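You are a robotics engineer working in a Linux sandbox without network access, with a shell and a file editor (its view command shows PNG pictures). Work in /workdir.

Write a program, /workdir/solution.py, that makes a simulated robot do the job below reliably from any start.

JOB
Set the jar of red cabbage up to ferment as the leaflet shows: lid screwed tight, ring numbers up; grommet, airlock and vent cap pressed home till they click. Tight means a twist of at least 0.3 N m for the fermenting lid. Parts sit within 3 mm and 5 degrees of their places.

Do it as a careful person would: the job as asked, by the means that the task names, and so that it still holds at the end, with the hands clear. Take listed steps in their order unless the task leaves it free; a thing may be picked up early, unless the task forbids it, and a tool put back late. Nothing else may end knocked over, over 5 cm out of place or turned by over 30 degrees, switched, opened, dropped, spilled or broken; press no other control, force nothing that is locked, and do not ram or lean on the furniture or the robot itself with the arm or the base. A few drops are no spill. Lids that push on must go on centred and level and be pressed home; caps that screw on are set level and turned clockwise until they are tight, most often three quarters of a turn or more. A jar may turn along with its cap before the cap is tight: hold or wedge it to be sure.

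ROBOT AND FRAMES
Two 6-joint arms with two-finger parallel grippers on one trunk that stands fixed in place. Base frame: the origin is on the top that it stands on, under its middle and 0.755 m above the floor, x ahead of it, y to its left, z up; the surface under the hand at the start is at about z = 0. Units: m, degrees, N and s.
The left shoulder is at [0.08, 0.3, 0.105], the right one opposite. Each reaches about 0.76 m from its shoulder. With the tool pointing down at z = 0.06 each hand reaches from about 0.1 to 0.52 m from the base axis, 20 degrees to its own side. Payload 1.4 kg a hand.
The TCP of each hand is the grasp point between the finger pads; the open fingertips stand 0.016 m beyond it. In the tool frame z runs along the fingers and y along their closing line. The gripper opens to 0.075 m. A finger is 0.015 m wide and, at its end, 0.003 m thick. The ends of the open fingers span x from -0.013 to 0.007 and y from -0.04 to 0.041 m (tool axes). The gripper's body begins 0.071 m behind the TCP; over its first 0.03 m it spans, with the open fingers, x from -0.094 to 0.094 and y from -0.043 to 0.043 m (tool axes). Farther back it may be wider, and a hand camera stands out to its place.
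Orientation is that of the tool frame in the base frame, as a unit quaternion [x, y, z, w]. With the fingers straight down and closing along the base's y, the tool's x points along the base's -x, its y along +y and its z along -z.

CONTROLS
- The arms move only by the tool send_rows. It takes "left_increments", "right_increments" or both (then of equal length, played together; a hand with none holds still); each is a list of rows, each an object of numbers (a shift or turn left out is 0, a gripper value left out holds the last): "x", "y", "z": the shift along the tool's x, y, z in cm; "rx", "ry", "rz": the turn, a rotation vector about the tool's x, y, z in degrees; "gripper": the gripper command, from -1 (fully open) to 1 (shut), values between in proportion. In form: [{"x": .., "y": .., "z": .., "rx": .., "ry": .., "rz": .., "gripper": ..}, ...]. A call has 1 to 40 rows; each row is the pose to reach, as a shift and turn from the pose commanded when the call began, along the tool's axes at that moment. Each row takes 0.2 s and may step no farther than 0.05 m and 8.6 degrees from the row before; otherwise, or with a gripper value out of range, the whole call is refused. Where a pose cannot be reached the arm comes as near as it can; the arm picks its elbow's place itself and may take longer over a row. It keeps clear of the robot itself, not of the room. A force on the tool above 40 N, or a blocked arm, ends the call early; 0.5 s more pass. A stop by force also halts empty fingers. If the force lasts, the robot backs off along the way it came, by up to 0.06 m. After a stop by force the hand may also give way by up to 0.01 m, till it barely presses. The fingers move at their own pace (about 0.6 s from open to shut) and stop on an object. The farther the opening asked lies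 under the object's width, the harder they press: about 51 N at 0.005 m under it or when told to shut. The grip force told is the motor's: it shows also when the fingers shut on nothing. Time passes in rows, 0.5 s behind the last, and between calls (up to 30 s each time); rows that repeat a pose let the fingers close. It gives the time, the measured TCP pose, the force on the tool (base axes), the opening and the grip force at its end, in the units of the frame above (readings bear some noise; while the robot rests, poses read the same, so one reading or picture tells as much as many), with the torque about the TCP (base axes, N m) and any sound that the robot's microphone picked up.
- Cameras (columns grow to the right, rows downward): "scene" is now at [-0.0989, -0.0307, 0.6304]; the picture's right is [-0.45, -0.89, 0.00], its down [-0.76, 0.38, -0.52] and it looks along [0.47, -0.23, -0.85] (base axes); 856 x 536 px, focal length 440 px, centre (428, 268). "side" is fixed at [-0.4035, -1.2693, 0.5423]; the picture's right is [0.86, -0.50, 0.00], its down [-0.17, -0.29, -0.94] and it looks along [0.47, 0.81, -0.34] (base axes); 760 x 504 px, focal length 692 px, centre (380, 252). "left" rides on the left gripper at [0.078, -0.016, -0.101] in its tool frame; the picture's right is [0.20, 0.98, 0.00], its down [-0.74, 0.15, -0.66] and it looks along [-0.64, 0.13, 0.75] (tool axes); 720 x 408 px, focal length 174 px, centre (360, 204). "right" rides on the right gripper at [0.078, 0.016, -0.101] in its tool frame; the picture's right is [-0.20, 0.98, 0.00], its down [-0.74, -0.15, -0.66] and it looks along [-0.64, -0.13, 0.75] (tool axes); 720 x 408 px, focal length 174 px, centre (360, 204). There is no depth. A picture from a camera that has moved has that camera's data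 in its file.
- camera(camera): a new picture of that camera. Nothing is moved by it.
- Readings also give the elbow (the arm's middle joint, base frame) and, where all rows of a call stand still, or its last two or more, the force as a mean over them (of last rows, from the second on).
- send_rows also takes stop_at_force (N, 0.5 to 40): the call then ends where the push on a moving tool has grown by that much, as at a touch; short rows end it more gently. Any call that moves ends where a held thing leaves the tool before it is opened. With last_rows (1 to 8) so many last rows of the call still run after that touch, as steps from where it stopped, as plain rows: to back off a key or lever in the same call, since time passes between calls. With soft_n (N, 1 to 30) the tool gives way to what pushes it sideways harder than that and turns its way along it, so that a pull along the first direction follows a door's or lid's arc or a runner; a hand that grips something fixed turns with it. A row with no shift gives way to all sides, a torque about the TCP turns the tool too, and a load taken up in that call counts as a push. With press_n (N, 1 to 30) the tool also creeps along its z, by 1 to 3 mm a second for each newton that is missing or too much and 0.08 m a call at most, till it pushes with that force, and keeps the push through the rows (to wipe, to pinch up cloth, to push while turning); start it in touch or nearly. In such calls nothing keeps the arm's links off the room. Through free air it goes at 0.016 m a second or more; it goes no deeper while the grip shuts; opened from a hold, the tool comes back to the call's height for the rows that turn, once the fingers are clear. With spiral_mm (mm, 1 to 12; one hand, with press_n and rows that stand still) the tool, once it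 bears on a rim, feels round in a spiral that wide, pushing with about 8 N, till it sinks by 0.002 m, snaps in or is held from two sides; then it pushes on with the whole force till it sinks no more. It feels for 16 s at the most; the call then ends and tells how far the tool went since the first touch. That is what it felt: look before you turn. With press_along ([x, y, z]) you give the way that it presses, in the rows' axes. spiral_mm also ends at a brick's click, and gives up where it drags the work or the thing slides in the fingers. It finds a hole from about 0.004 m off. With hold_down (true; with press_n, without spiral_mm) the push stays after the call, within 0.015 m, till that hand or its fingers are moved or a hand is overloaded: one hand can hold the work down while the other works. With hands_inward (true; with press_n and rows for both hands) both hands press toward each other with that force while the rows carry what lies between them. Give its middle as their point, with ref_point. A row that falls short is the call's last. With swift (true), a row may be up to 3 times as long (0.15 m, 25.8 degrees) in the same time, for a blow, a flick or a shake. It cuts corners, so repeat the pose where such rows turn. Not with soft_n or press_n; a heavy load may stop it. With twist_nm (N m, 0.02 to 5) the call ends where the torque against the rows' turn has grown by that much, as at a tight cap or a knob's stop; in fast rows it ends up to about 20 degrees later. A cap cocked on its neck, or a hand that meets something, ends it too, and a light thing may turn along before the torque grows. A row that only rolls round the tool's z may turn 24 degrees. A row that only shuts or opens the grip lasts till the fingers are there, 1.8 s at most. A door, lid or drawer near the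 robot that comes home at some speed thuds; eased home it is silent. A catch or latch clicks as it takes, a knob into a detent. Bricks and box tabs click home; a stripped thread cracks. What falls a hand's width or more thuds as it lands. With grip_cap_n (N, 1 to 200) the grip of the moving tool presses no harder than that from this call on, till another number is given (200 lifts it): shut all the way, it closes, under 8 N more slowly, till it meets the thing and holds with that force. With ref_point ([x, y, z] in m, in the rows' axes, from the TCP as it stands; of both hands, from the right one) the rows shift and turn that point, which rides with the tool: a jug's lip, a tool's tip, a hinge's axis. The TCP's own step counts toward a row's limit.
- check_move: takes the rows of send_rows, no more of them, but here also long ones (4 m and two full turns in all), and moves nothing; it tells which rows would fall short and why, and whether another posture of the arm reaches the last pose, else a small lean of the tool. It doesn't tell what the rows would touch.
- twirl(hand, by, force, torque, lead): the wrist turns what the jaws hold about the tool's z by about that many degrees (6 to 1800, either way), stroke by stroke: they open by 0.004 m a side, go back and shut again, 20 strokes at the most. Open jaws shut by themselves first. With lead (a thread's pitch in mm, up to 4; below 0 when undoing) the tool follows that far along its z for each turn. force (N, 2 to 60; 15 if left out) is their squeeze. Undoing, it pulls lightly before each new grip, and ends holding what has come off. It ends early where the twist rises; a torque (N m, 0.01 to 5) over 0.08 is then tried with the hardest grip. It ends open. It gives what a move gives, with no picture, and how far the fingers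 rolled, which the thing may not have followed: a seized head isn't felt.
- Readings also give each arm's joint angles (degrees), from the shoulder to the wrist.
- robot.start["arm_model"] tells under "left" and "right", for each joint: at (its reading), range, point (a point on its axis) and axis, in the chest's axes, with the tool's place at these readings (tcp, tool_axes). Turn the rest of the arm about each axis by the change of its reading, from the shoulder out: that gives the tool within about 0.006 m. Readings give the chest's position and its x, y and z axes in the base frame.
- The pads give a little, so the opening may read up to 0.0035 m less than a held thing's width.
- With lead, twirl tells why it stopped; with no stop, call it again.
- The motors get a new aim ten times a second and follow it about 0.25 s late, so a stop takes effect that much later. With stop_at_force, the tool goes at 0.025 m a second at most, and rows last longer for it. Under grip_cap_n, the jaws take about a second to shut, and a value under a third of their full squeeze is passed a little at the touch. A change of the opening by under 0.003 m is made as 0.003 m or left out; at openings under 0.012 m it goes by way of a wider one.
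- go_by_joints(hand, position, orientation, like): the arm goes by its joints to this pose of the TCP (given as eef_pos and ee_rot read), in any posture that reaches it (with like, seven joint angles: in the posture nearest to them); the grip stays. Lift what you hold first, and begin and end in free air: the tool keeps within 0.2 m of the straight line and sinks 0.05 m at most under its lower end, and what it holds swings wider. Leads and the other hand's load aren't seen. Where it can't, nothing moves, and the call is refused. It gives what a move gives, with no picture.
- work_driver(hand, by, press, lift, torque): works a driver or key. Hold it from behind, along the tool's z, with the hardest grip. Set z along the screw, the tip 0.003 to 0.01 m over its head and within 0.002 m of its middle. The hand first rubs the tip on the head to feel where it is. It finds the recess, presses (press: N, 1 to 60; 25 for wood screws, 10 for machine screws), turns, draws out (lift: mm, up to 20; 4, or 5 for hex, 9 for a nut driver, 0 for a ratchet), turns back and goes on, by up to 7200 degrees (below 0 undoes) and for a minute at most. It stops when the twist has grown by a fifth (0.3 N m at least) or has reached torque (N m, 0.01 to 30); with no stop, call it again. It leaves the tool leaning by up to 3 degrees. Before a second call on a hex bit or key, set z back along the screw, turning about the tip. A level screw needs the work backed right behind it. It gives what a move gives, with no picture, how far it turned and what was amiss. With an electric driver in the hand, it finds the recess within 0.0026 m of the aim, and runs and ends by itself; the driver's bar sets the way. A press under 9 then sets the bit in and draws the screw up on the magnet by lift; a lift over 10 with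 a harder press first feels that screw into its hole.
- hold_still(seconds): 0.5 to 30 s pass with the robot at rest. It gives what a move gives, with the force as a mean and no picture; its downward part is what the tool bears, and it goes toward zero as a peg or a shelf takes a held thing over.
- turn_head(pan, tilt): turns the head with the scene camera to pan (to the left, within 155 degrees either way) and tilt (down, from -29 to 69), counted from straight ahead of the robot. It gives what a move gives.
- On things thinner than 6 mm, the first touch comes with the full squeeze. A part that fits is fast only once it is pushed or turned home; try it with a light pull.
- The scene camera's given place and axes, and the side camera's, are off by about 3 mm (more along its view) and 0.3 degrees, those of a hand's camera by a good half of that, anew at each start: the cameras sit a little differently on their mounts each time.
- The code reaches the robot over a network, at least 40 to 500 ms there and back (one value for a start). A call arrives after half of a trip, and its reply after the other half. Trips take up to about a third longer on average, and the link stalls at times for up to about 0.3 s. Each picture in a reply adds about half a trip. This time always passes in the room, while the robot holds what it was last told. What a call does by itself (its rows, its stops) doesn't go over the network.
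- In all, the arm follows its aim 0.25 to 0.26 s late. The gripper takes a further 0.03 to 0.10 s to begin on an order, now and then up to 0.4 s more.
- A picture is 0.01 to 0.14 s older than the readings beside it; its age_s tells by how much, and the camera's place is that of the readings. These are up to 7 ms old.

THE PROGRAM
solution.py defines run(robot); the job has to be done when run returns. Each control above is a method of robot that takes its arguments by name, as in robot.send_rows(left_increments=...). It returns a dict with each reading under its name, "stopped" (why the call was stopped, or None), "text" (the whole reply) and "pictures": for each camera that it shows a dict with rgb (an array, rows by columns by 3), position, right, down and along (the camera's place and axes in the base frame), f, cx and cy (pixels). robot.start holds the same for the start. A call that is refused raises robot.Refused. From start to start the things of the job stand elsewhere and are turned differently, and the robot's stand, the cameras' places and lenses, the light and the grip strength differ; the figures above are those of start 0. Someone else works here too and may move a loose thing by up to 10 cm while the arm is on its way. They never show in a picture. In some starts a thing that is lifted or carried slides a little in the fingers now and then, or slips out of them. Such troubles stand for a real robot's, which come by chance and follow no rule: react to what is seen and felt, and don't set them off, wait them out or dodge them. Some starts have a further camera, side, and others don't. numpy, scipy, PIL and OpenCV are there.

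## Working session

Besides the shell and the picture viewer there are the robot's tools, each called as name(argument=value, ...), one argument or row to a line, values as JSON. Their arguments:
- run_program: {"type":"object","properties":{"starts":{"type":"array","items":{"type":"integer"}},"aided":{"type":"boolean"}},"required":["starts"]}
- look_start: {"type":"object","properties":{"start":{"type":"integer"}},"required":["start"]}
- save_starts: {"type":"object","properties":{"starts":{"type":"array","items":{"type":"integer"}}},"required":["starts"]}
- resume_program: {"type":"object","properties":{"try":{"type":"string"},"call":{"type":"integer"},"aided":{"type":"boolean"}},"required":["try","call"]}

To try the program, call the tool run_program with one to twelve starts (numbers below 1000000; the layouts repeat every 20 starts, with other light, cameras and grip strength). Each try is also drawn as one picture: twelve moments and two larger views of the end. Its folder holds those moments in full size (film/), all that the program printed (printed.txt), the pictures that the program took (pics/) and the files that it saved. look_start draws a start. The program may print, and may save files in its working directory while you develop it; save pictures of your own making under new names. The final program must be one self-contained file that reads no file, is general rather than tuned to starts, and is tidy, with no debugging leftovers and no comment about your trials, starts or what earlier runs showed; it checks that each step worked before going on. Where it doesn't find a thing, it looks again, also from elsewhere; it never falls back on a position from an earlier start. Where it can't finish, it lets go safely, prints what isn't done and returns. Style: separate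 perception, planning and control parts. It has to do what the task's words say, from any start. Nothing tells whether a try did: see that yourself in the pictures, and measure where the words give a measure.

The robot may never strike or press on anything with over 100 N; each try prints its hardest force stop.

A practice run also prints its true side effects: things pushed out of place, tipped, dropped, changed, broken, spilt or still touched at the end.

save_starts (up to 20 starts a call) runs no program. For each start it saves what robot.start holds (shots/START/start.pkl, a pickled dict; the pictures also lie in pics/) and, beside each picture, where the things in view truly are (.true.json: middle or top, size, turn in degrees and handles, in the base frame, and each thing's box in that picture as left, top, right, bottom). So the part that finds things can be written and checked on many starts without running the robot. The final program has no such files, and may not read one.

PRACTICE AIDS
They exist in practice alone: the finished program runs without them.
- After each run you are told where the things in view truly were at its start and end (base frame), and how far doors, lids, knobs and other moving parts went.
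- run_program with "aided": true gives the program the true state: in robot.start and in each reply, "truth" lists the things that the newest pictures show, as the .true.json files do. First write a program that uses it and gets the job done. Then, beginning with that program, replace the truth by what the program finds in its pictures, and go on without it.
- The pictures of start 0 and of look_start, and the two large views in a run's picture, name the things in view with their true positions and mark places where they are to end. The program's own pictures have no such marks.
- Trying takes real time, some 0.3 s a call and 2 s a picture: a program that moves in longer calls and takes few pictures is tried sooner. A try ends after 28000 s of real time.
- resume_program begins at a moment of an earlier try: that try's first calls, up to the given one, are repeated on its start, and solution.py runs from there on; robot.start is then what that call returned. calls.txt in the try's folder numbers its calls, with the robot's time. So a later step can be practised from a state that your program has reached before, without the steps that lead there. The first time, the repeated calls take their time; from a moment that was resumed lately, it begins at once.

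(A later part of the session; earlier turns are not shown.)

View /workdir/runs/026_start77/ov6.jpg

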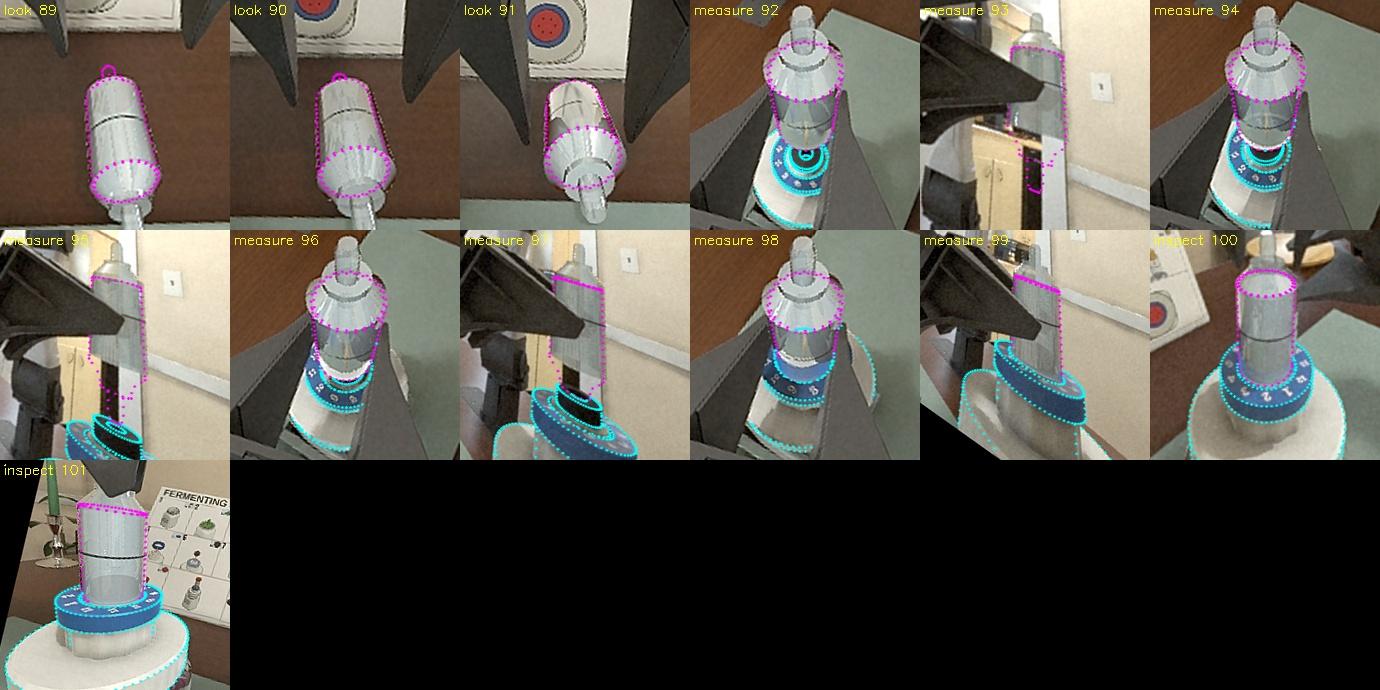

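```bash
cd /workdir && ls && wc -l src/*.py dev/*.py
```

```text
__pycache__
dev
kin0.py
kin1.py
pics
runs
shots
solution.py
src
start0
v
   164 src/p0_geometry.py
   145 src/p1_things.py
   109 src/p1_z_parts.py
   238 src/p2_robot.py
   266 src/p3_views.py
   319 src/p4_parts.py
   401 src/p5_plan.py
   195 src/p6_control.py
   715 src/p7_job.py
    81 dev/base0.py
    87 dev/cal1.py
    33 dev/cal2.py
    41 dev/calcol.py
    24 dev/calfin.py
    49 dev/calsec.py
    25 dev/e1.py
    33 dev/e2.py
    25 dev/e3.py
    14 dev/e4.py
    31 dev/e5.py
    17 dev/e6.py
    23 dev/e7.py
    10 dev/e8.py
     9 dev/e_common.py
   102 dev/hooks.py
    46 dev/lib.py
   101 dev/mock.py
     0 dev/mock_more.py
    12 dev/mont.py
    12 dev/t1.py
    21 dev/t10.py
    19 dev/t11.py
     9 dev/t12.py
    26 dev/t13.py
     9 dev/t14.py
    13 dev/t15.py
     9 dev/t16.py
    13 dev/t17.py
    30 dev/t18.py
    27 dev/t19.py
    10 dev/t2.py
    29 dev/t20.py
    25 dev/t21.py
    13 dev/t22.py
     8 dev/t23.py
    36 dev/t24.py
    29 dev/t3.py
    14 dev/t4.py
    15 dev/t5.py
    19 dev/t6.py
    14 dev/t7.py
    18 dev/t8.py
    32 dev/t9.py
    81 dev/vis0.py
  3846 total
```

```bash
cd /workdir && cat src/p0*.py src/p1*.py src/p2*.py
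```

```text
"""Sets a jar of red cabbage up to ferment, in the order of its leaflet.

The file has five parts: geometry, models (of the things and the robot), perception, planning
and control. The job itself is put together from them at the end.

Lengths are in metres and angles in radians, except in tables marked mm. The world frame has its
origin on the table under the middle of the board, x across the board and z up.
"""
import copy
import itertools

import cv2
import numpy as np
from scipy.linalg import block_diag
from scipy.sparse.csgraph import dijkstra
from scipy.spatial import ConvexHull
from scipy.spatial.transform import Rotation

# ======================================================================================
# Geometry
# ======================================================================================

MM = 1e-3
DEG = np.pi / 180
UP = np.array([0.0, 0.0, 1.0])
X, Y, Z = 0, 1, 2


def norm(v):
    return np.linalg.norm(v, axis=-1)


def unit(v):
    return v / (norm(v)[..., None] + 1e-12)


def dot(a, b):
    return (a * b).sum(-1)


def angle_between(a, b):
    return np.arccos(np.clip(dot(unit(a), unit(b)), -1, 1))


def pose(place=(0, 0, 0), axes=np.eye(3)):
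    """4 x 4 pose(s) from a place and a rotation matrix."""
    place, axes = np.asarray(place, float), np.asarray(axes, float)
    out = np.zeros(np.broadcast_shapes(place.shape[:-1], axes.shape[:-2]) + (4, 4))
    out[..., :3, :3], out[..., :3, 3], out[..., 3, 3] = axes, place, 1
    return out


def turn(axis, angle):
    """Pose(s) of a turn about the X, Y or Z axis."""
    i, j = (axis + 1) % 3, (axis + 2) % 3
    out = np.zeros(np.shape(angle) + (4, 4))
    out[..., axis, axis] = out[..., 3, 3] = 1
    out[..., i, i] = out[..., j, j] = np.cos(angle)
    out[..., j, i] = np.sin(angle)
    out[..., i, j] = -out[..., j, i]
    return out


def inverse(T):
    axes = np.swapaxes(T[..., :3, :3], -1, -2)
    return pose(-(axes @ T[..., :3, 3:])[..., 0], axes)


def apply(T, points):
    """Points (n x 3) carried by one pose or by each of many."""
    return np.asarray(points, float) @ np.swapaxes(T[..., :3, :3], -1, -2) + T[..., None, :3, 3]


def spin(vector):
    """Rotation matrix of a rotation vector."""
    return cv2.Rodrigues(np.asarray(vector, float))[0]


def spin_vector(axes):
    return Rotation.from_matrix(axes).as_rotvec()


def nudged(T, step):
    """A pose shifted by step[:3] and turned about its own origin by step[3:], in world axes."""
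    return pose(T[:3, 3] + step[:3], spin(step[3:]) @ T[:3, :3])


def difference(A, B):
    """The step that nudges pose B to pose A."""
    return np.r_[A[:3, 3] - B[:3, 3], spin_vector(A[:3, :3] @ B[:3, :3].T)]


def carried(lever):
    """The matrix that turns a step of a body into the step of a frame that rides on it, a lever away."""
    rates = np.eye(6)
    rates[:3, 3:] = np.cross(lever, np.eye(3))
    return rates


def in_axes_of(T):
    """The matrix that turns a step along a pose's own axes into one along the world's."""
    return np.kron(np.eye(2), T[:3, :3])


def along_axis(place, axis):
    """A pose whose z is the given axis and whose y is level."""
    axis = unit(np.asarray(axis, float))
    side = np.cross(UP, axis)
    side = unit(side) if norm(side) > 1e-6 else np.array([0.0, 1.0, 0.0])
    return pose(place, np.c_[np.cross(side, axis), side, axis])


def grid(*values):
    """Every combination of the values, as one flat array for each."""
    return [a.ravel() for a in np.meshgrid(*values, indexing="ij")]


def spread_of(place, tilt):
    """The covariance of a pose from the spread of its place and of its tilt."""
    return np.diag(np.r_[np.broadcast_to(place, 3), np.broadcast_to(tilt, 3)] ** 2)


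def robust_weight(residual, scale):
    return 1 / (1 + (residual / scale) ** 2) ** 2


class Block:
    """A convex body, kept as its corners and the planes that bound it."""

    def __init__(self, corners, planes=None):
        self.corners = np.asarray(corners, float)
        if planes is None:
            planes = np.unique(np.round(ConvexHull(self.corners).equations, 6), axis=0)
        self.planes = planes

    @classmethod
    def box(cls, xs, ys, zs):
        """From its spans in mm."""
        return cls(np.transpose(grid(xs, ys, zs)) * MM)

    @classmethod
    def drum(cls, x, y, radius, zs):
        """An upright cylinder, in mm."""
        around, z = grid(np.arange(10) * np.pi / 5, zs)
        return cls(np.c_[x + radius * np.cos(around), y + radius * np.sin(around), z] * MM)

    def moved(self, T):
        return Block(apply(T, self.corners), self.planes @ inverse(T))

    def grown(self, margin):
        return Block(self.corners, self.planes - (0, 0, 0, margin))

    def distance(self, points):
        """How far points lie outside; near the corners it errs on the short side."""
        return (points @ self.planes[:, :3].T + self.planes[:, 3]).max(-1)

    def hides(self, eye, points):
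        """Which points lie behind the body as seen from the eye."""
        height = self.planes[:, :3] @ eye + self.planes[:, 3]
        rate = (points - eye) @ self.planes[:, :3].T
        crossing = -height / np.where(np.abs(rate) < 1e-12, 1e-12, rate)
        enter = np.where(rate < 0, crossing, 0).max(-1)
        leave = np.where(rate < 0, 1, crossing).min(-1)
        return enter < leave


# ======================================================================================
# Models: the board and what is fixed to it
# ======================================================================================

BOARD_HALF = np.array([120, 310]) * MM
BOARD_TOP = 12 * MM
BOARD_COLOUR = np.array([110.0, 122.0, 106.0])
JAR_RIM = 136 * MM
WORK_AREA = np.array([290, 620]) * MM
LEAFLET_FACE = np.array([(266.8, -140, 3.3), (266.8, 280.4, 3.3), (418.1, 280.4, 265.6), (418.1, -140, 265.6)]) * MM

BOARD = Block.box((-120, 120), (-310, 310), (-10, 12))
HOLDER = Block.box((-56, 56), (-56, 56), (0, 38))
CABBAGE = Block.box((-44, 44), (-44, 44), (12, 86))
GLASS = Block.drum(0, 0, 50, (80, 138))
SOCKETS = [Block.drum(50, -120, 17, (0, 32)), Block.drum(-69, -201, 15, (0, 20))]
BACKDROP = [Block.box((258, 700), (-900, 900), (0, 130)), Block.box((300, 700), (-900, 900), (0, 450))]
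HEAD_POST = Block.drum(-20, 0, 70, (0, 700))


def board_edges(eye):
    """Lines (from, to, side on which it is darker) that can be seen from the eye whatever the
    stage of the job: the outlines of board, holder and leaflet."""
    lines = []
    for k, sign in zip(*grid((X, Y), (-1, 1))):
        out, run = np.eye(3)[k] * sign, np.eye(3)[1 - k]
        if eye @ out > BOARD_HALF[k]:
            middle, dark = out * (BOARD_HALF[k] - 0.4 * MM) + 11.2 * MM * UP, out - UP
        else:
            middle = out * (BOARD_HALF[k] - 2.4 * MM) + 10 * MM * UP
            dark = unit(np.cross(eye - middle, run))
            dark *= np.sign(dark @ out)
            middle += 2 * MM * dark
        lines.append((middle - run * BOARD_HALF[1 - k], middle + run * BOARD_HALF[1 - k], dark))
        if eye @ out > 70 * MM:
            middle = (55.6 * out + 36.6 * UP) * MM
            lines.append((middle - run * 52 * MM, middle + run * 52 * MM, out - UP))
    for a, b in zip(LEAFLET_FACE, np.roll(LEAFLET_FACE, -1, 0)):
        lines.append((a, b, unit(a + b - 2 * LEAFLET_FACE.mean(0))))
    return lines


# ======================================================================================
# Models: the parts
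# ======================================================================================

class Shape:
    """A solid of revolution, given by its section (radius, height in mm; anticlockwise).
    Its frame lies on its axis at half its height, with z toward the end that is to be on top."""

    def __init__(self, section):
        section = np.array(section, float) * MM
        self.radius, self.height = section.max(0)
        self.section = section - (0, self.height / 2)
        self.reach = norm(self.section).max()
        self.normals = unit(np.roll(self.section, -1, 0) - self.section)[:, ::-1] * (1, -1)
        self.cell = 0.25 * MM
        self.filled = np.zeros((int(self.radius / self.cell) + 3, int(self.height / self.cell) + 5), np.uint8)
        cv2.fillPoly(self.filled, [np.round(section[:, ::-1] / self.cell + (2, 0)).astype(np.int32)], 1)
        self.outlines = {}
        around, k = grid(np.arange(12) * np.pi / 6, np.flatnonzero(section[:, 0] > 0))
        self.corners = self.revolve(self.section[k], around)

    @staticmethod
    def revolve(in_section, around):
        radius, height = np.moveaxis(np.asarray(in_section), -1, 0)
        return np.stack(np.broadcast_arrays(radius * np.cos(around), radius * np.sin(around), height), -1)

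    def contains(self, points):
        i = np.minimum(norm(points[..., :2]) / self.cell + 0.5, self.filled.shape[0] - 1).astype(int)
        j = np.clip((points[..., 2] + self.height / 2) / self.cell + 2.5, 0, self.filled.shape[1] - 1).astype(int)
        return self.filled[i, j] > 0

    def distance(self, points):
        """How far points (in the shape's frame) lie outside the solid."""
        flat = np.stack([norm(points[..., :2]), points[..., 2]], -1)[..., None, :] - self.section
        sides = np.roll(self.section, -1, 0) - self.section
        share = np.clip(dot(flat, sides) / dot(sides, sides), 0, 1)
        return norm(flat - share[..., None] * sides).min(-1) * np.where(self.contains(points), -1, 1)

    def outline(self, T, eye):
        """The edges that show from the eye when the shape has pose T: their points, runs and outward
        directions in the world, and which of them lie against the background."""
        local = apply(inverse(T), [eye])[0]
        key = (round(np.arctan2(local[2], norm(local[:2])) / (2 * DEG)), round(np.log(norm(local)) / 0.15))
        if key not in self.outlines:
            self.outlines[key] = self.trace(self.revolve(
                np.exp(key[1] * 0.15) * np.array([np.cos(key[0] * 2 * DEG), np.sin(key[0] * 2 * DEG)]), 0))
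        points, runs, outs, outer = self.outlines[key]
        T = T @ turn(Z, np.arctan2(local[1], local[0]))
        return apply(T, points), runs @ T[:3, :3].T, outs @ T[:3, :3].T, outer

    def trace(self, eye):
        """Rims and flanks as seen from an eye in the shape's x-z plane."""
        spacing = np.clip(self.reach / 11, 1.2 * MM, 3.5 * MM)
        found = []
        for i, (corner, normal) in enumerate(zip(self.section, self.normals)):
            before, after = self.normals[i - 1], self.section[(i + 1) % len(self.section)]
            if corner[0] > 0 and before[0] * normal[1] - before[1] * normal[0] > 0:
                around = np.linspace(0, 2 * np.pi, max(14, int(2 * np.pi * corner[0] / spacing)), endpoint=False)
                points = self.revolve(corner, around)
                faces = sum(dot(self.revolve(n, around), eye - points) > 0 for n in (before, normal))
                sharp = (faces == 1) | ((faces == 2) & (before @ normal < 0.5))
                found.append([a[sharp] for a in (points, self.revolve((1, 0), around + np.pi / 2),
                                                 self.revolve(unit(before + normal), around), faces == 1)])
            grazing = (normal @ corner - normal[1] * eye[2]) / (normal[0] * eye[0] + 1e-12)
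            if normal[0] > 0.05 and abs(grazing) < 1:
                count = max(1, int(norm(after - corner) / spacing))
                share, around = grid((np.arange(count) + 0.5) / count, np.arccos(grazing) * np.array([-1, 1]))
                found.append([self.revolve(corner + share[:, None] * (after - corner), around),
                              self.revolve(unit(after - corner), around), self.revolve(normal, around), share > 0])
        points, runs, outs, rims = (np.concatenate(column) for column in zip(*found))
        rays = unit(eye - points)[:, None] * np.arange(0, 2 * self.reach, 0.8 * MM)[:, None]
        hidden = self.contains((points + 0.6 * MM * outs)[:, None] + rays).any(1)
        outer = rims & ~self.contains((points + 1.5 * MM * outs)[:, None] - rays).any(1)
        return [a[~hidden] for a in (points, runs, outs, outer)]


class Solid:
    """A shape at a pose; it serves wherever a Block does."""

    def __init__(self, shape, T):
        self.shape, self.T = shape, T
        self.corners = apply(T, shape.corners)

    def moved(self, T):
        return Solid(self.shape, T @ self.T)

    def distance(self, points):
        local = apply(inverse(self.T), points)
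        distance = norm(local) - self.shape.reach
        near = distance < 30 * MM
        distance[near] = self.shape.distance(local[near])
        return distance

    def hides(self, eye, points):
        eye, points = apply(inverse(self.T), [eye])[0], apply(inverse(self.T), points)
        rays, reach = unit(points - eye), self.shape.reach
        near = norm(np.cross(rays, eye)) < reach
        lengths = -dot(rays[near], eye)[:, None] + np.arange(-reach, reach, 1 * MM)
        inside = self.shape.contains(eye + rays[near, None] * lengths[..., None])
        near[near] = (inside & (lengths < norm(points[near] - eye)[:, None])).any(1)
        return near


class Colour:
    """A range of colours: middle and spread of log(red/green), log(blue/green) and log(brightness),
    and how the first two drift with the third."""

    def __init__(self, middle, spread, drift):
        self.middle = np.float32(middle)
        self.whiten = np.float32(np.array([(1, 0, 0), (0, 1, 0), (-drift[0], -drift[1], 1)]) / spread)

    @staticmethod
    def of(rgb):
        red, green, blue = np.moveaxis(np.maximum(rgb, 0) + 6, -1, 0)
        return np.log(np.stack([red / green, blue / green, (red + green + blue) / 360], -1))

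    def misfit(self, colours):
        return np.square((colours - self.middle) @ self.whiten) @ np.ones(3, np.float32)


GROUNDS = (Colour((-0.09, -0.16, -0.3), (0.022, 0.03, 0.35), (-0.06, 0.11)),
           Colour((0.43, -0.35, -0.95), (0.1, 0.11, 0.4), (-0.2, 0.12)))


class Part:
    """What is known of a part beforehand; its weight is in newtons."""

    def __init__(self, name, section, colour, weight=0.1):
        self.name, self.shape, self.colour, self.weight = name, Shape(section), colour, weight


PLATE = Part("press plate", [(0, 0), (35.1, 0), (35.1, 2.6), (6.2, 2.6), (6.2, 42), (0, 42)],
             Colour((-0.41, -0.72, -0.5), (0.065, 0.11, 0.4), (0.08, 0.34)))
WEIGHT = Part("stoneware weight", [(7.1, 0), (33, 0), (33, 12.5), (12.9, 12.5), (12.9, 31), (7.1, 31)],
              Colour((0.115, -0.325, -0.15), (0.03, 0.036, 0.35), (-0.06, 0.14)), 1.1)
LID = Part("fermenting lid", [(7.2, 16), (41.5, 16), (41.5, 0), (44.9, 0), (44.9, 19), (21.5, 19), (21.5, 37.7),
                              (15.8, 37.7), (15.8, 49), (7.2, 49)],
           Colour((0.04, -0.12, 0.05), (0.027, 0.032, 0.33), (-0.06, 0.11)), 0.35)
RING = Part("day counter ring", [(16.55, 0), (25.9, 0), (25.9, 10), (16.55, 10)],
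            Colour((-0.39, 0.35, -0.6), (0.13, 0.11, 0.55), (0.21, -0.12)))
< truncated lines 349-358 >
..., LID, AIRLOCK, GROMMET)
ROLLERS = (GROMMET, AIRLOCK, FLOAT)
JAR = Part("jar", [(38.1, 0), (39.6, 0), (39.6, 2.2), (38.1, 2.2)],
           Colour((0.02, -0.09, 0.15), (0.07, 0.05, 0.3), (0, 0.05)))
JAR_WALL = Solid(Shape([(37.5, 0), (54, 0), (54, 30), (41, 38), (40, 52), (37.5, 52)]), pose((0, 0, 111 * MM)))


class Step:
    """How a part is held and where it goes. Lengths are given in mm.

    `width` is the part's where it is gripped, with the fingertips one of the heights `tips` over its
    foot, and `crown` the opening at which both fingertips bear on its top. `entry` and `seat` are the
    heights of its foot over the foot of its base where the two begin to overlap and where it is home.
    `bore` is the radius on which they fit, below zero if the part goes into its base and not over
    it, and `play` the gap between them.
    """

    def __init__(self, part, base, finish, width, tips, crown, leans, squeeze, entry, seat, bore, play):
        self.part, self.base, self.finish = part, base, finish
        self.tips, self.leans, self.squeeze = np.array(tips) * MM, np.array(leans) * DEG, squeeze
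        self.width, self.crown, self.entry, self.seat = np.array([width, crown, entry, seat]) * MM
        self.bore, self.play = bore * MM, play * MM

    def goal(self, base_pose, height):
        """The part's pose with its foot at a height over the foot of its base."""
        return base_pose @ pose((0, 0, height + (self.part.shape.height - self.base.shape.height) / 2))

    def offset(self, base_pose, part_pose):
        """Where the part's foot is, in the axes of its base and from the foot of that."""
        foot = apply(inverse(base_pose) @ part_pose, [(0, 0, -self.part.shape.height / 2)])[0]
        return foot + (0, 0, self.base.shape.height / 2)

    def engaged(self, base_pose, part_pose):
        """Whether the part has gone into its base, or over it."""
        offset = self.offset(base_pose, part_pose)
        depth = self.entry - offset[Z]
        return (3 * MM < depth < self.entry - self.seat + 8 * MM and norm(offset[:2]) < self.play + 4 * MM + 0.2 * depth
                and angle_between(base_pose[:3, Z], part_pose[:3, Z]) < 20 * DEG)


STEEP, MIDDLING, SLOPING = (15, 8, 22, 0, 30), (18, 12, 25, 6, 32), (30, 24, 36, 18, 44)
SIDEWAYS = (75, 65, 85, 55, 95, 110, -75, -65, -85, -55, -95, -110)
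LEAFLET = (
    #    part    base     finish   width tips          crown leans             squeeze entry seat  bore   play
    Step(PLATE,   JAR,     "loose", 12.4, [24],         0,  STEEP,               30, 2.2, -42.5, -35.1, 2.4),
    Step(WEIGHT,  PLATE,   "loose", 25.8, [16],         17, STEEP,               50, 42,  3.2,   7.1,   0.9),
    Step(LID,     JAR,     "screw", 45.0, [22],         20, STEEP,               50, 2.2, -13.6, 41.5,  1.2),
    Step(RING,    LID,     "set",   51.8, [2],          39, MIDDLING,            25, 49,  37.7,  16.5,  0.8),
    Step(GROMMET, LID,     "click", 23.2, [10.5],       13, MIDDLING + SIDEWAYS, 5,  49,  41,    -6.2,  1.0),
    Step(AIRLOCK, GROMMET, "click", 30.0, [42, 54, 32], 26, SIDEWAYS,            50, 17,  2.2,   -3.9,  2.0),
    Step(FLOAT,   AIRLOCK, "drop",  19.8, [16],         0,  SLOPING + SIDEWAYS,  15, 77,  33.5,  -9.9,  3.1),
    Step(CAP,     AIRLOCK, "click", 38.2, [2],          13, SLOPING,             25, 77,  69,    16.5,  1.2),
)
STEP_OF = {step.part: step for step in LEAFLET}


def home(part):
    """The pose at which a part is to end."""
    if part is JAR:
        return pose((0, 0, JAR_RIM))
    return STEP_OF[part].goal(home(STEP_OF[part].base), STEP_OF[part].seat)


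# ======================================================================================
# Models: the robot
# ======================================================================================

SIDES = ("left", "right")
JOINT_AXES = (Z, Y, Y, Y, Z, X)
STIFFNESS = np.array([80.0, 80.0, 80.0, 10.0, 10.0, 10.0])
FULL_OPENING = 75 * MM

# One finger in the tool frame, with its pad on y = 0 (mm).
FINGER = np.array([(7, 0, 16), (-3, 0, 16), (7, 3, 16), (-3, 3, 16), (9.5, 0, -2), (10, 0, -68), (9.5, 25, -66),
                   (9.5, 19, -47), (-13, 0, 5), (-64, 0, -68), (-55, 20, -68)]) * MM
FINGERTIP = FINGER[[0, 1, 4, 8]]
FINGERS = {sign: Block(FINGER * (1, sign, 1)) for sign in (-1, 1)}
HAND_BODY = [Block.box((-84, -2), (-54, 54), (-102, -64)), Block.drum(-44, 0, 33, (-200, -100))]
HAND_CAMERA = [Block.box((60, 96), (-34, 34), (-122, -88)), Block.box((-20, 70), (-22, 22), (-150, -112))]
ARM_LINKS = {0: Block.drum(0, 0, 55, (-105, 40)),
             1: Block.box((-30, 295), (-42, 42), (-36, 36)),
             2: Block.box((-30, 285), (-40, 40), (-30, 75)),
             3: Block.box((-30, 105), (-40, 40), (-55, 55))}


FINGER_BACK = np.array([(-4.1, -1.9, 8), (-51.2, 1.1, -45)]) * MM
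FINGER_FRONT = np.array([(7, 1.5, 14), (9.6, 2.8, -2), (10.1, 5, -17), (9.6, 11.8, -32), (9.2, 18.1, -46)]) * MM


def finger_edges(eye):
    """The outlines of the open fingers, in the tool frame, as the hand's camera sees them."""
    lines = []
    for sign in (-1, 1):
        for corners, out in ((FINGER_BACK, -1), (FINGER_FRONT, 1)):
            corners = (corners + (0, FULL_OPENING / 2, 0)) * (1, sign, 1)
            lines += [(a, b, (0, out * sign, 0)) for a, b in zip(corners, corners[1:])]
    return lines


class Arm:
    """Kinematics of one arm as its motors tell them, in the robot's base frame.

    The joints are a turn about the vertical, three about parallel level axes, a sideways swing
    and a roll. Their angles count from the arm stretched out along x.
    """

    def __init__(self, model, chest):
        live = [i for i, axis in enumerate(model["axis"]) if any(axis)]
        point = np.array(model["point"])[live] + chest
        axis = unit(np.array(model["axis"])[live])
        at = np.array(model["at"])[live] * DEG
        wrist = point[4] + axis[4] * dot(point[5] - point[4], axis[4])
        self.start_pose = pose(np.array(model["tcp"]) + chest,
                               Rotation.from_matrix(np.transpose(model["tool_axes"])).as_matrix())
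        self.foot = np.r_[point[0, :2], point[1, 2]]
        heading = np.arctan2(-axis[1, 0], axis[1, 1])
        spans = np.diff([self.foot, point[1], point[2], point[3], wrist], axis=0) @ turn(Z, heading)[:3, :3]
        pitch = np.arctan2(-spans[1:, 2], spans[1:, 0])
        self.links = np.r_[0, np.hypot(spans[:, 0], spans[:, 2]), 0]
        self.tool = np.eye(4)
        swing = np.arcsin(dot(self.start_pose[:3, 2], axis[1]))
        q = np.r_[heading, pitch[0], np.diff(pitch), swing, 0]
        sign = np.sign([dot(frame[:3, k], a) for frame, k, a in zip(self.chain(q), JOINT_AXES, axis)])
        q[5] = sign[5] * at[5]
        self.tool = inverse(self.chain(q)[-1]) @ self.start_pose
        ends = (np.array(model["range"])[live] * DEG - at[:, None]) * sign[:, None] + q[:, None]
        self.low, self.high = ends.min(1), ends.max(1)
        self.low[2] = max(self.low[2], 12 * DEG)

    def chain(self, q):
        """The frames of the six links and of the tool."""
        frames = [pose(self.foot)]
        for i, axis in enumerate(JOINT_AXES):
            joint = turn(axis, q[..., i])
            joint[..., 0, 3] = self.links[i]
            frames.append(frames[-1] @ joint)
        return frames[1:] + [frames[-1] @ self.tool]

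    def forward(self, q):
        return self.chain(q)[-1]

    def joints_for(self, T):
        """Joint angles (elbow up) for tool pose(s); NaN where the arm is too short."""
        wrist = T @ inverse(self.tool)
        offset = wrist[..., :3, 3] - self.foot
        heading = np.arctan2(offset[..., 1], offset[..., 0])
        axes = turn(Z, -heading) @ wrist
        swing = np.arcsin(np.clip(axes[..., 1, 0], -1, 1))
        pitch = np.arctan2(-axes[..., 2, 0], axes[..., 0, 0])
        rest = turn(Z, -swing) @ turn(Y, -pitch) @ axes
        _, shoulder, upper, fore, last, _ = self.links
        out = norm(offset[..., :2]) - shoulder - last * np.cos(pitch)
        down = -offset[..., 2] - last * np.sin(pitch)
        bend = (out ** 2 + down ** 2 - upper ** 2 - fore ** 2) / (2 * upper * fore)
        elbow = np.arccos(np.where(np.abs(bend) < 1, bend, np.nan))
        lift = np.arctan2(down, out) - np.arctan2(fore * np.sin(elbow), upper + fore * np.cos(elbow))
        return np.stack([heading, lift, elbow, pitch - lift - elbow, swing,
                         np.arctan2(rest[..., 2, 1], rest[..., 1, 1])], -1)

    def margin(self, q):
        """The angle left to the nearest joint limit."""
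        return np.nan_to_num(np.minimum(q - self.low, self.high - q).min(-1), nan=-1.0)

    @staticmethod
    def jacobian(frames, point):
        """Shift of a point that rides with the tool, and the tool's turn, for each joint's turn."""
        axes = np.stack([f[..., :3, k] for f, k in zip(frames, JOINT_AXES)], -2)
        levers = point[..., None, :] - np.stack([f[..., :3, 3] for f in frames[:6]], -2)
        return np.swapaxes(np.concatenate([np.cross(axes, levers), axes], -1), -1, -2)


class CameraModel:
    """An uncertain state that turns a reading into a camera's true pose."""

    def __init__(self, state, spread):
        self.state, self.first_cov = state, np.diag(np.square(spread))
        self.cov = self.first_cov.copy()

    def predict(self, reading):
        """The camera's world pose and its covariance."""
        T, by_state = self.camera(reading, self.state)
        return T, by_state @ self.cov @ by_state.T

    def learn(self, camera, measured, information, pull):
        """Takes in what a picture tells, as normal equations for a step from the measured pose.
        A surprise makes the model less sure of what it knew before."""
        for doubt in (0.001, 0.02, 0.2, 1.0):
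            state, prior = self.state, np.linalg.inv(self.cov + doubt * self.first_cov)
            for _ in range(3):
                T, by_state = camera(state)
                total = prior + by_state.T @ information @ by_state
                state = state + np.linalg.solve(total, by_state.T @ (pull + information @ difference(measured, T))
                                                + prior @ (self.state - state))
            if (state - self.state) @ prior @ (state - self.state) < 12:
                break
        self.state, self.cov = state, np.linalg.inv(total)


class HeadModel(CameraModel):
    """Where the scene camera truly is, given where it is said to be."""

    def __init__(self, base):
        super().__init__(np.zeros(6), np.repeat([4 * MM, 0.4 * DEG], 3))
        self.base = base

    def expect(self, told):
        self.cov += 0.02 * self.first_cov
        return told

    def camera(self, told, state):
        """The camera's world pose and its derivative by the state."""
        T = self.base @ told
        return T @ nudged(np.eye(4), state), in_axes_of(T)


class ArmModel(CameraModel):
    """Where an arm truly is, given its readings. Every picture of its camera refines the state:
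    offsets of the joints, their sag under gravity, their play, and the poses of foot and camera."""

    OFFSET, SAG, PLAY, FOOT, MOUNT = (slice(i, i + 6) for i in range(0, 30, 6))
    PLAY_SPREAD = np.array([0.15, 0.06, 0.06, 0.12, 0.12, 0.15]) * DEG

    def __init__(self, arm, base, told_camera):
        self.arm, self.base = arm, base
        self.mount = inverse(arm.start_pose) @ told_camera
        self.seen_at = arm.joints_for(arm.start_pose)
        state = np.zeros(30)
        state[self.OFFSET] = np.array([0, 0.25, 0.9, 0, 0, 0]) * DEG
        state[self.SAG] = np.array([0, 0.5, -1.2, 3.5, 4.5, 1.5]) * DEG
        state[self.FOOT] = (0, 0, 0, 0, -1 * DEG, 0)
        super().__init__(state, np.r_[np.array([0.7, 0.7, 0.7, 3, 1.5, 4]) * DEG,
                                      np.array([0.1, 1, 1, 1.5, 1.5, 1.5]) * DEG, self.PLAY_SPREAD,
                                      np.array([6, 6, 3]) * MM, np.array([0.4, 0.5, 0.5]) * DEG,
                                      np.array([1.7, 1.7, 2.5]) * MM, [0.2 * DEG] * 3])

    def lever(self, q):
        frames = self.arm.chain(q)
        return -self.arm.jacobian(frames, frames[-1][..., :3, 3])[..., 2, :]

    def bend(self, q, state):
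        return state[self.OFFSET] + state[self.PLAY] + state[self.SAG] * self.lever(q)

    def stand(self, state):
        foot = pose(self.arm.foot)
        return self.base @ nudged(foot, state[self.FOOT]) @ inverse(foot)

    def chain(self, q, state=None):
        """World frames of the links and the tool at these readings."""
        state = self.state if state is None else state
        stand = self.stand(state)
        return [stand @ frame for frame in self.arm.chain(q + self.bend(q, state))]

    def tool(self, q):
        return self.chain(q)[-1]

    def joints_for(self, T):
        """The readings at which the tool has the given world pose(s)."""
        true = self.arm.joints_for(inverse(self.stand(self.state)) @ T)
        return true - self.bend(true - self.bend(true, self.state), self.state)

    def torques(self, q, point, force):
        """The joint torques that give a force at a point of the tool frame."""
        frames = self.chain(q)
        rates = self.arm.jacobian(frames, apply(frames[-1], [point])[..., 0, :])[..., :3, :]
        return (np.asarray(force)[..., None] * rates).sum(-2)

    def lens(self, state=None):
        """The camera's pose in the tool frame."""
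        return self.mount @ nudged(np.eye(4), (self.state if state is None else state)[self.MOUNT])

    def mounting(self, state):
        """That pose and its derivative by the state."""
        T = self.lens(state)
        return T, np.hstack([np.zeros((6, 24)), in_axes_of(T)])

    def expect(self, q):
        """Gets ready for a new picture: the play of the joints that have moved is unknown again."""
        kept = np.ones(30)
        kept[self.PLAY] = np.exp(-np.abs(q - self.seen_at) / (np.array([1, 8, 8, 8, 8, 8]) * DEG) - 0.03)
        self.state *= kept
        self.cov *= np.outer(kept, kept)
        self.cov[self.PLAY, self.PLAY] += np.diag((1 - kept[self.PLAY] ** 2) * self.PLAY_SPREAD ** 2)
        self.seen_at = q
        return q

    def camera(self, q, state):
        """The camera's world pose and its derivative by the state."""
        frames = self.chain(q, state)
        T = frames[-1] @ self.lens(state)
        by_joint = self.arm.jacobian(frames, T[:3, 3])
        by_foot = carried(T[:3, 3] - frames[0][:3, 3]) @ in_axes_of(self.base)
        return T, np.hstack([by_joint, by_joint * self.lever(q), by_joint, by_foot, in_axes_of(T)])

    def blocks(self, q, opening, with_camera=True):
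        """The arm's bodies in the world."""
        frames = self.chain(q)
        hand = [finger.moved(pose((0, sign * opening / 2, 0))) for sign, finger in FINGERS.items()] + HAND_BODY
        hand += HAND_CAMERA if with_camera else []
        return [b.moved(frames[-1]) for b in hand] + [b.moved(frames[i]) for i, b in ARM_LINKS.items()]
```

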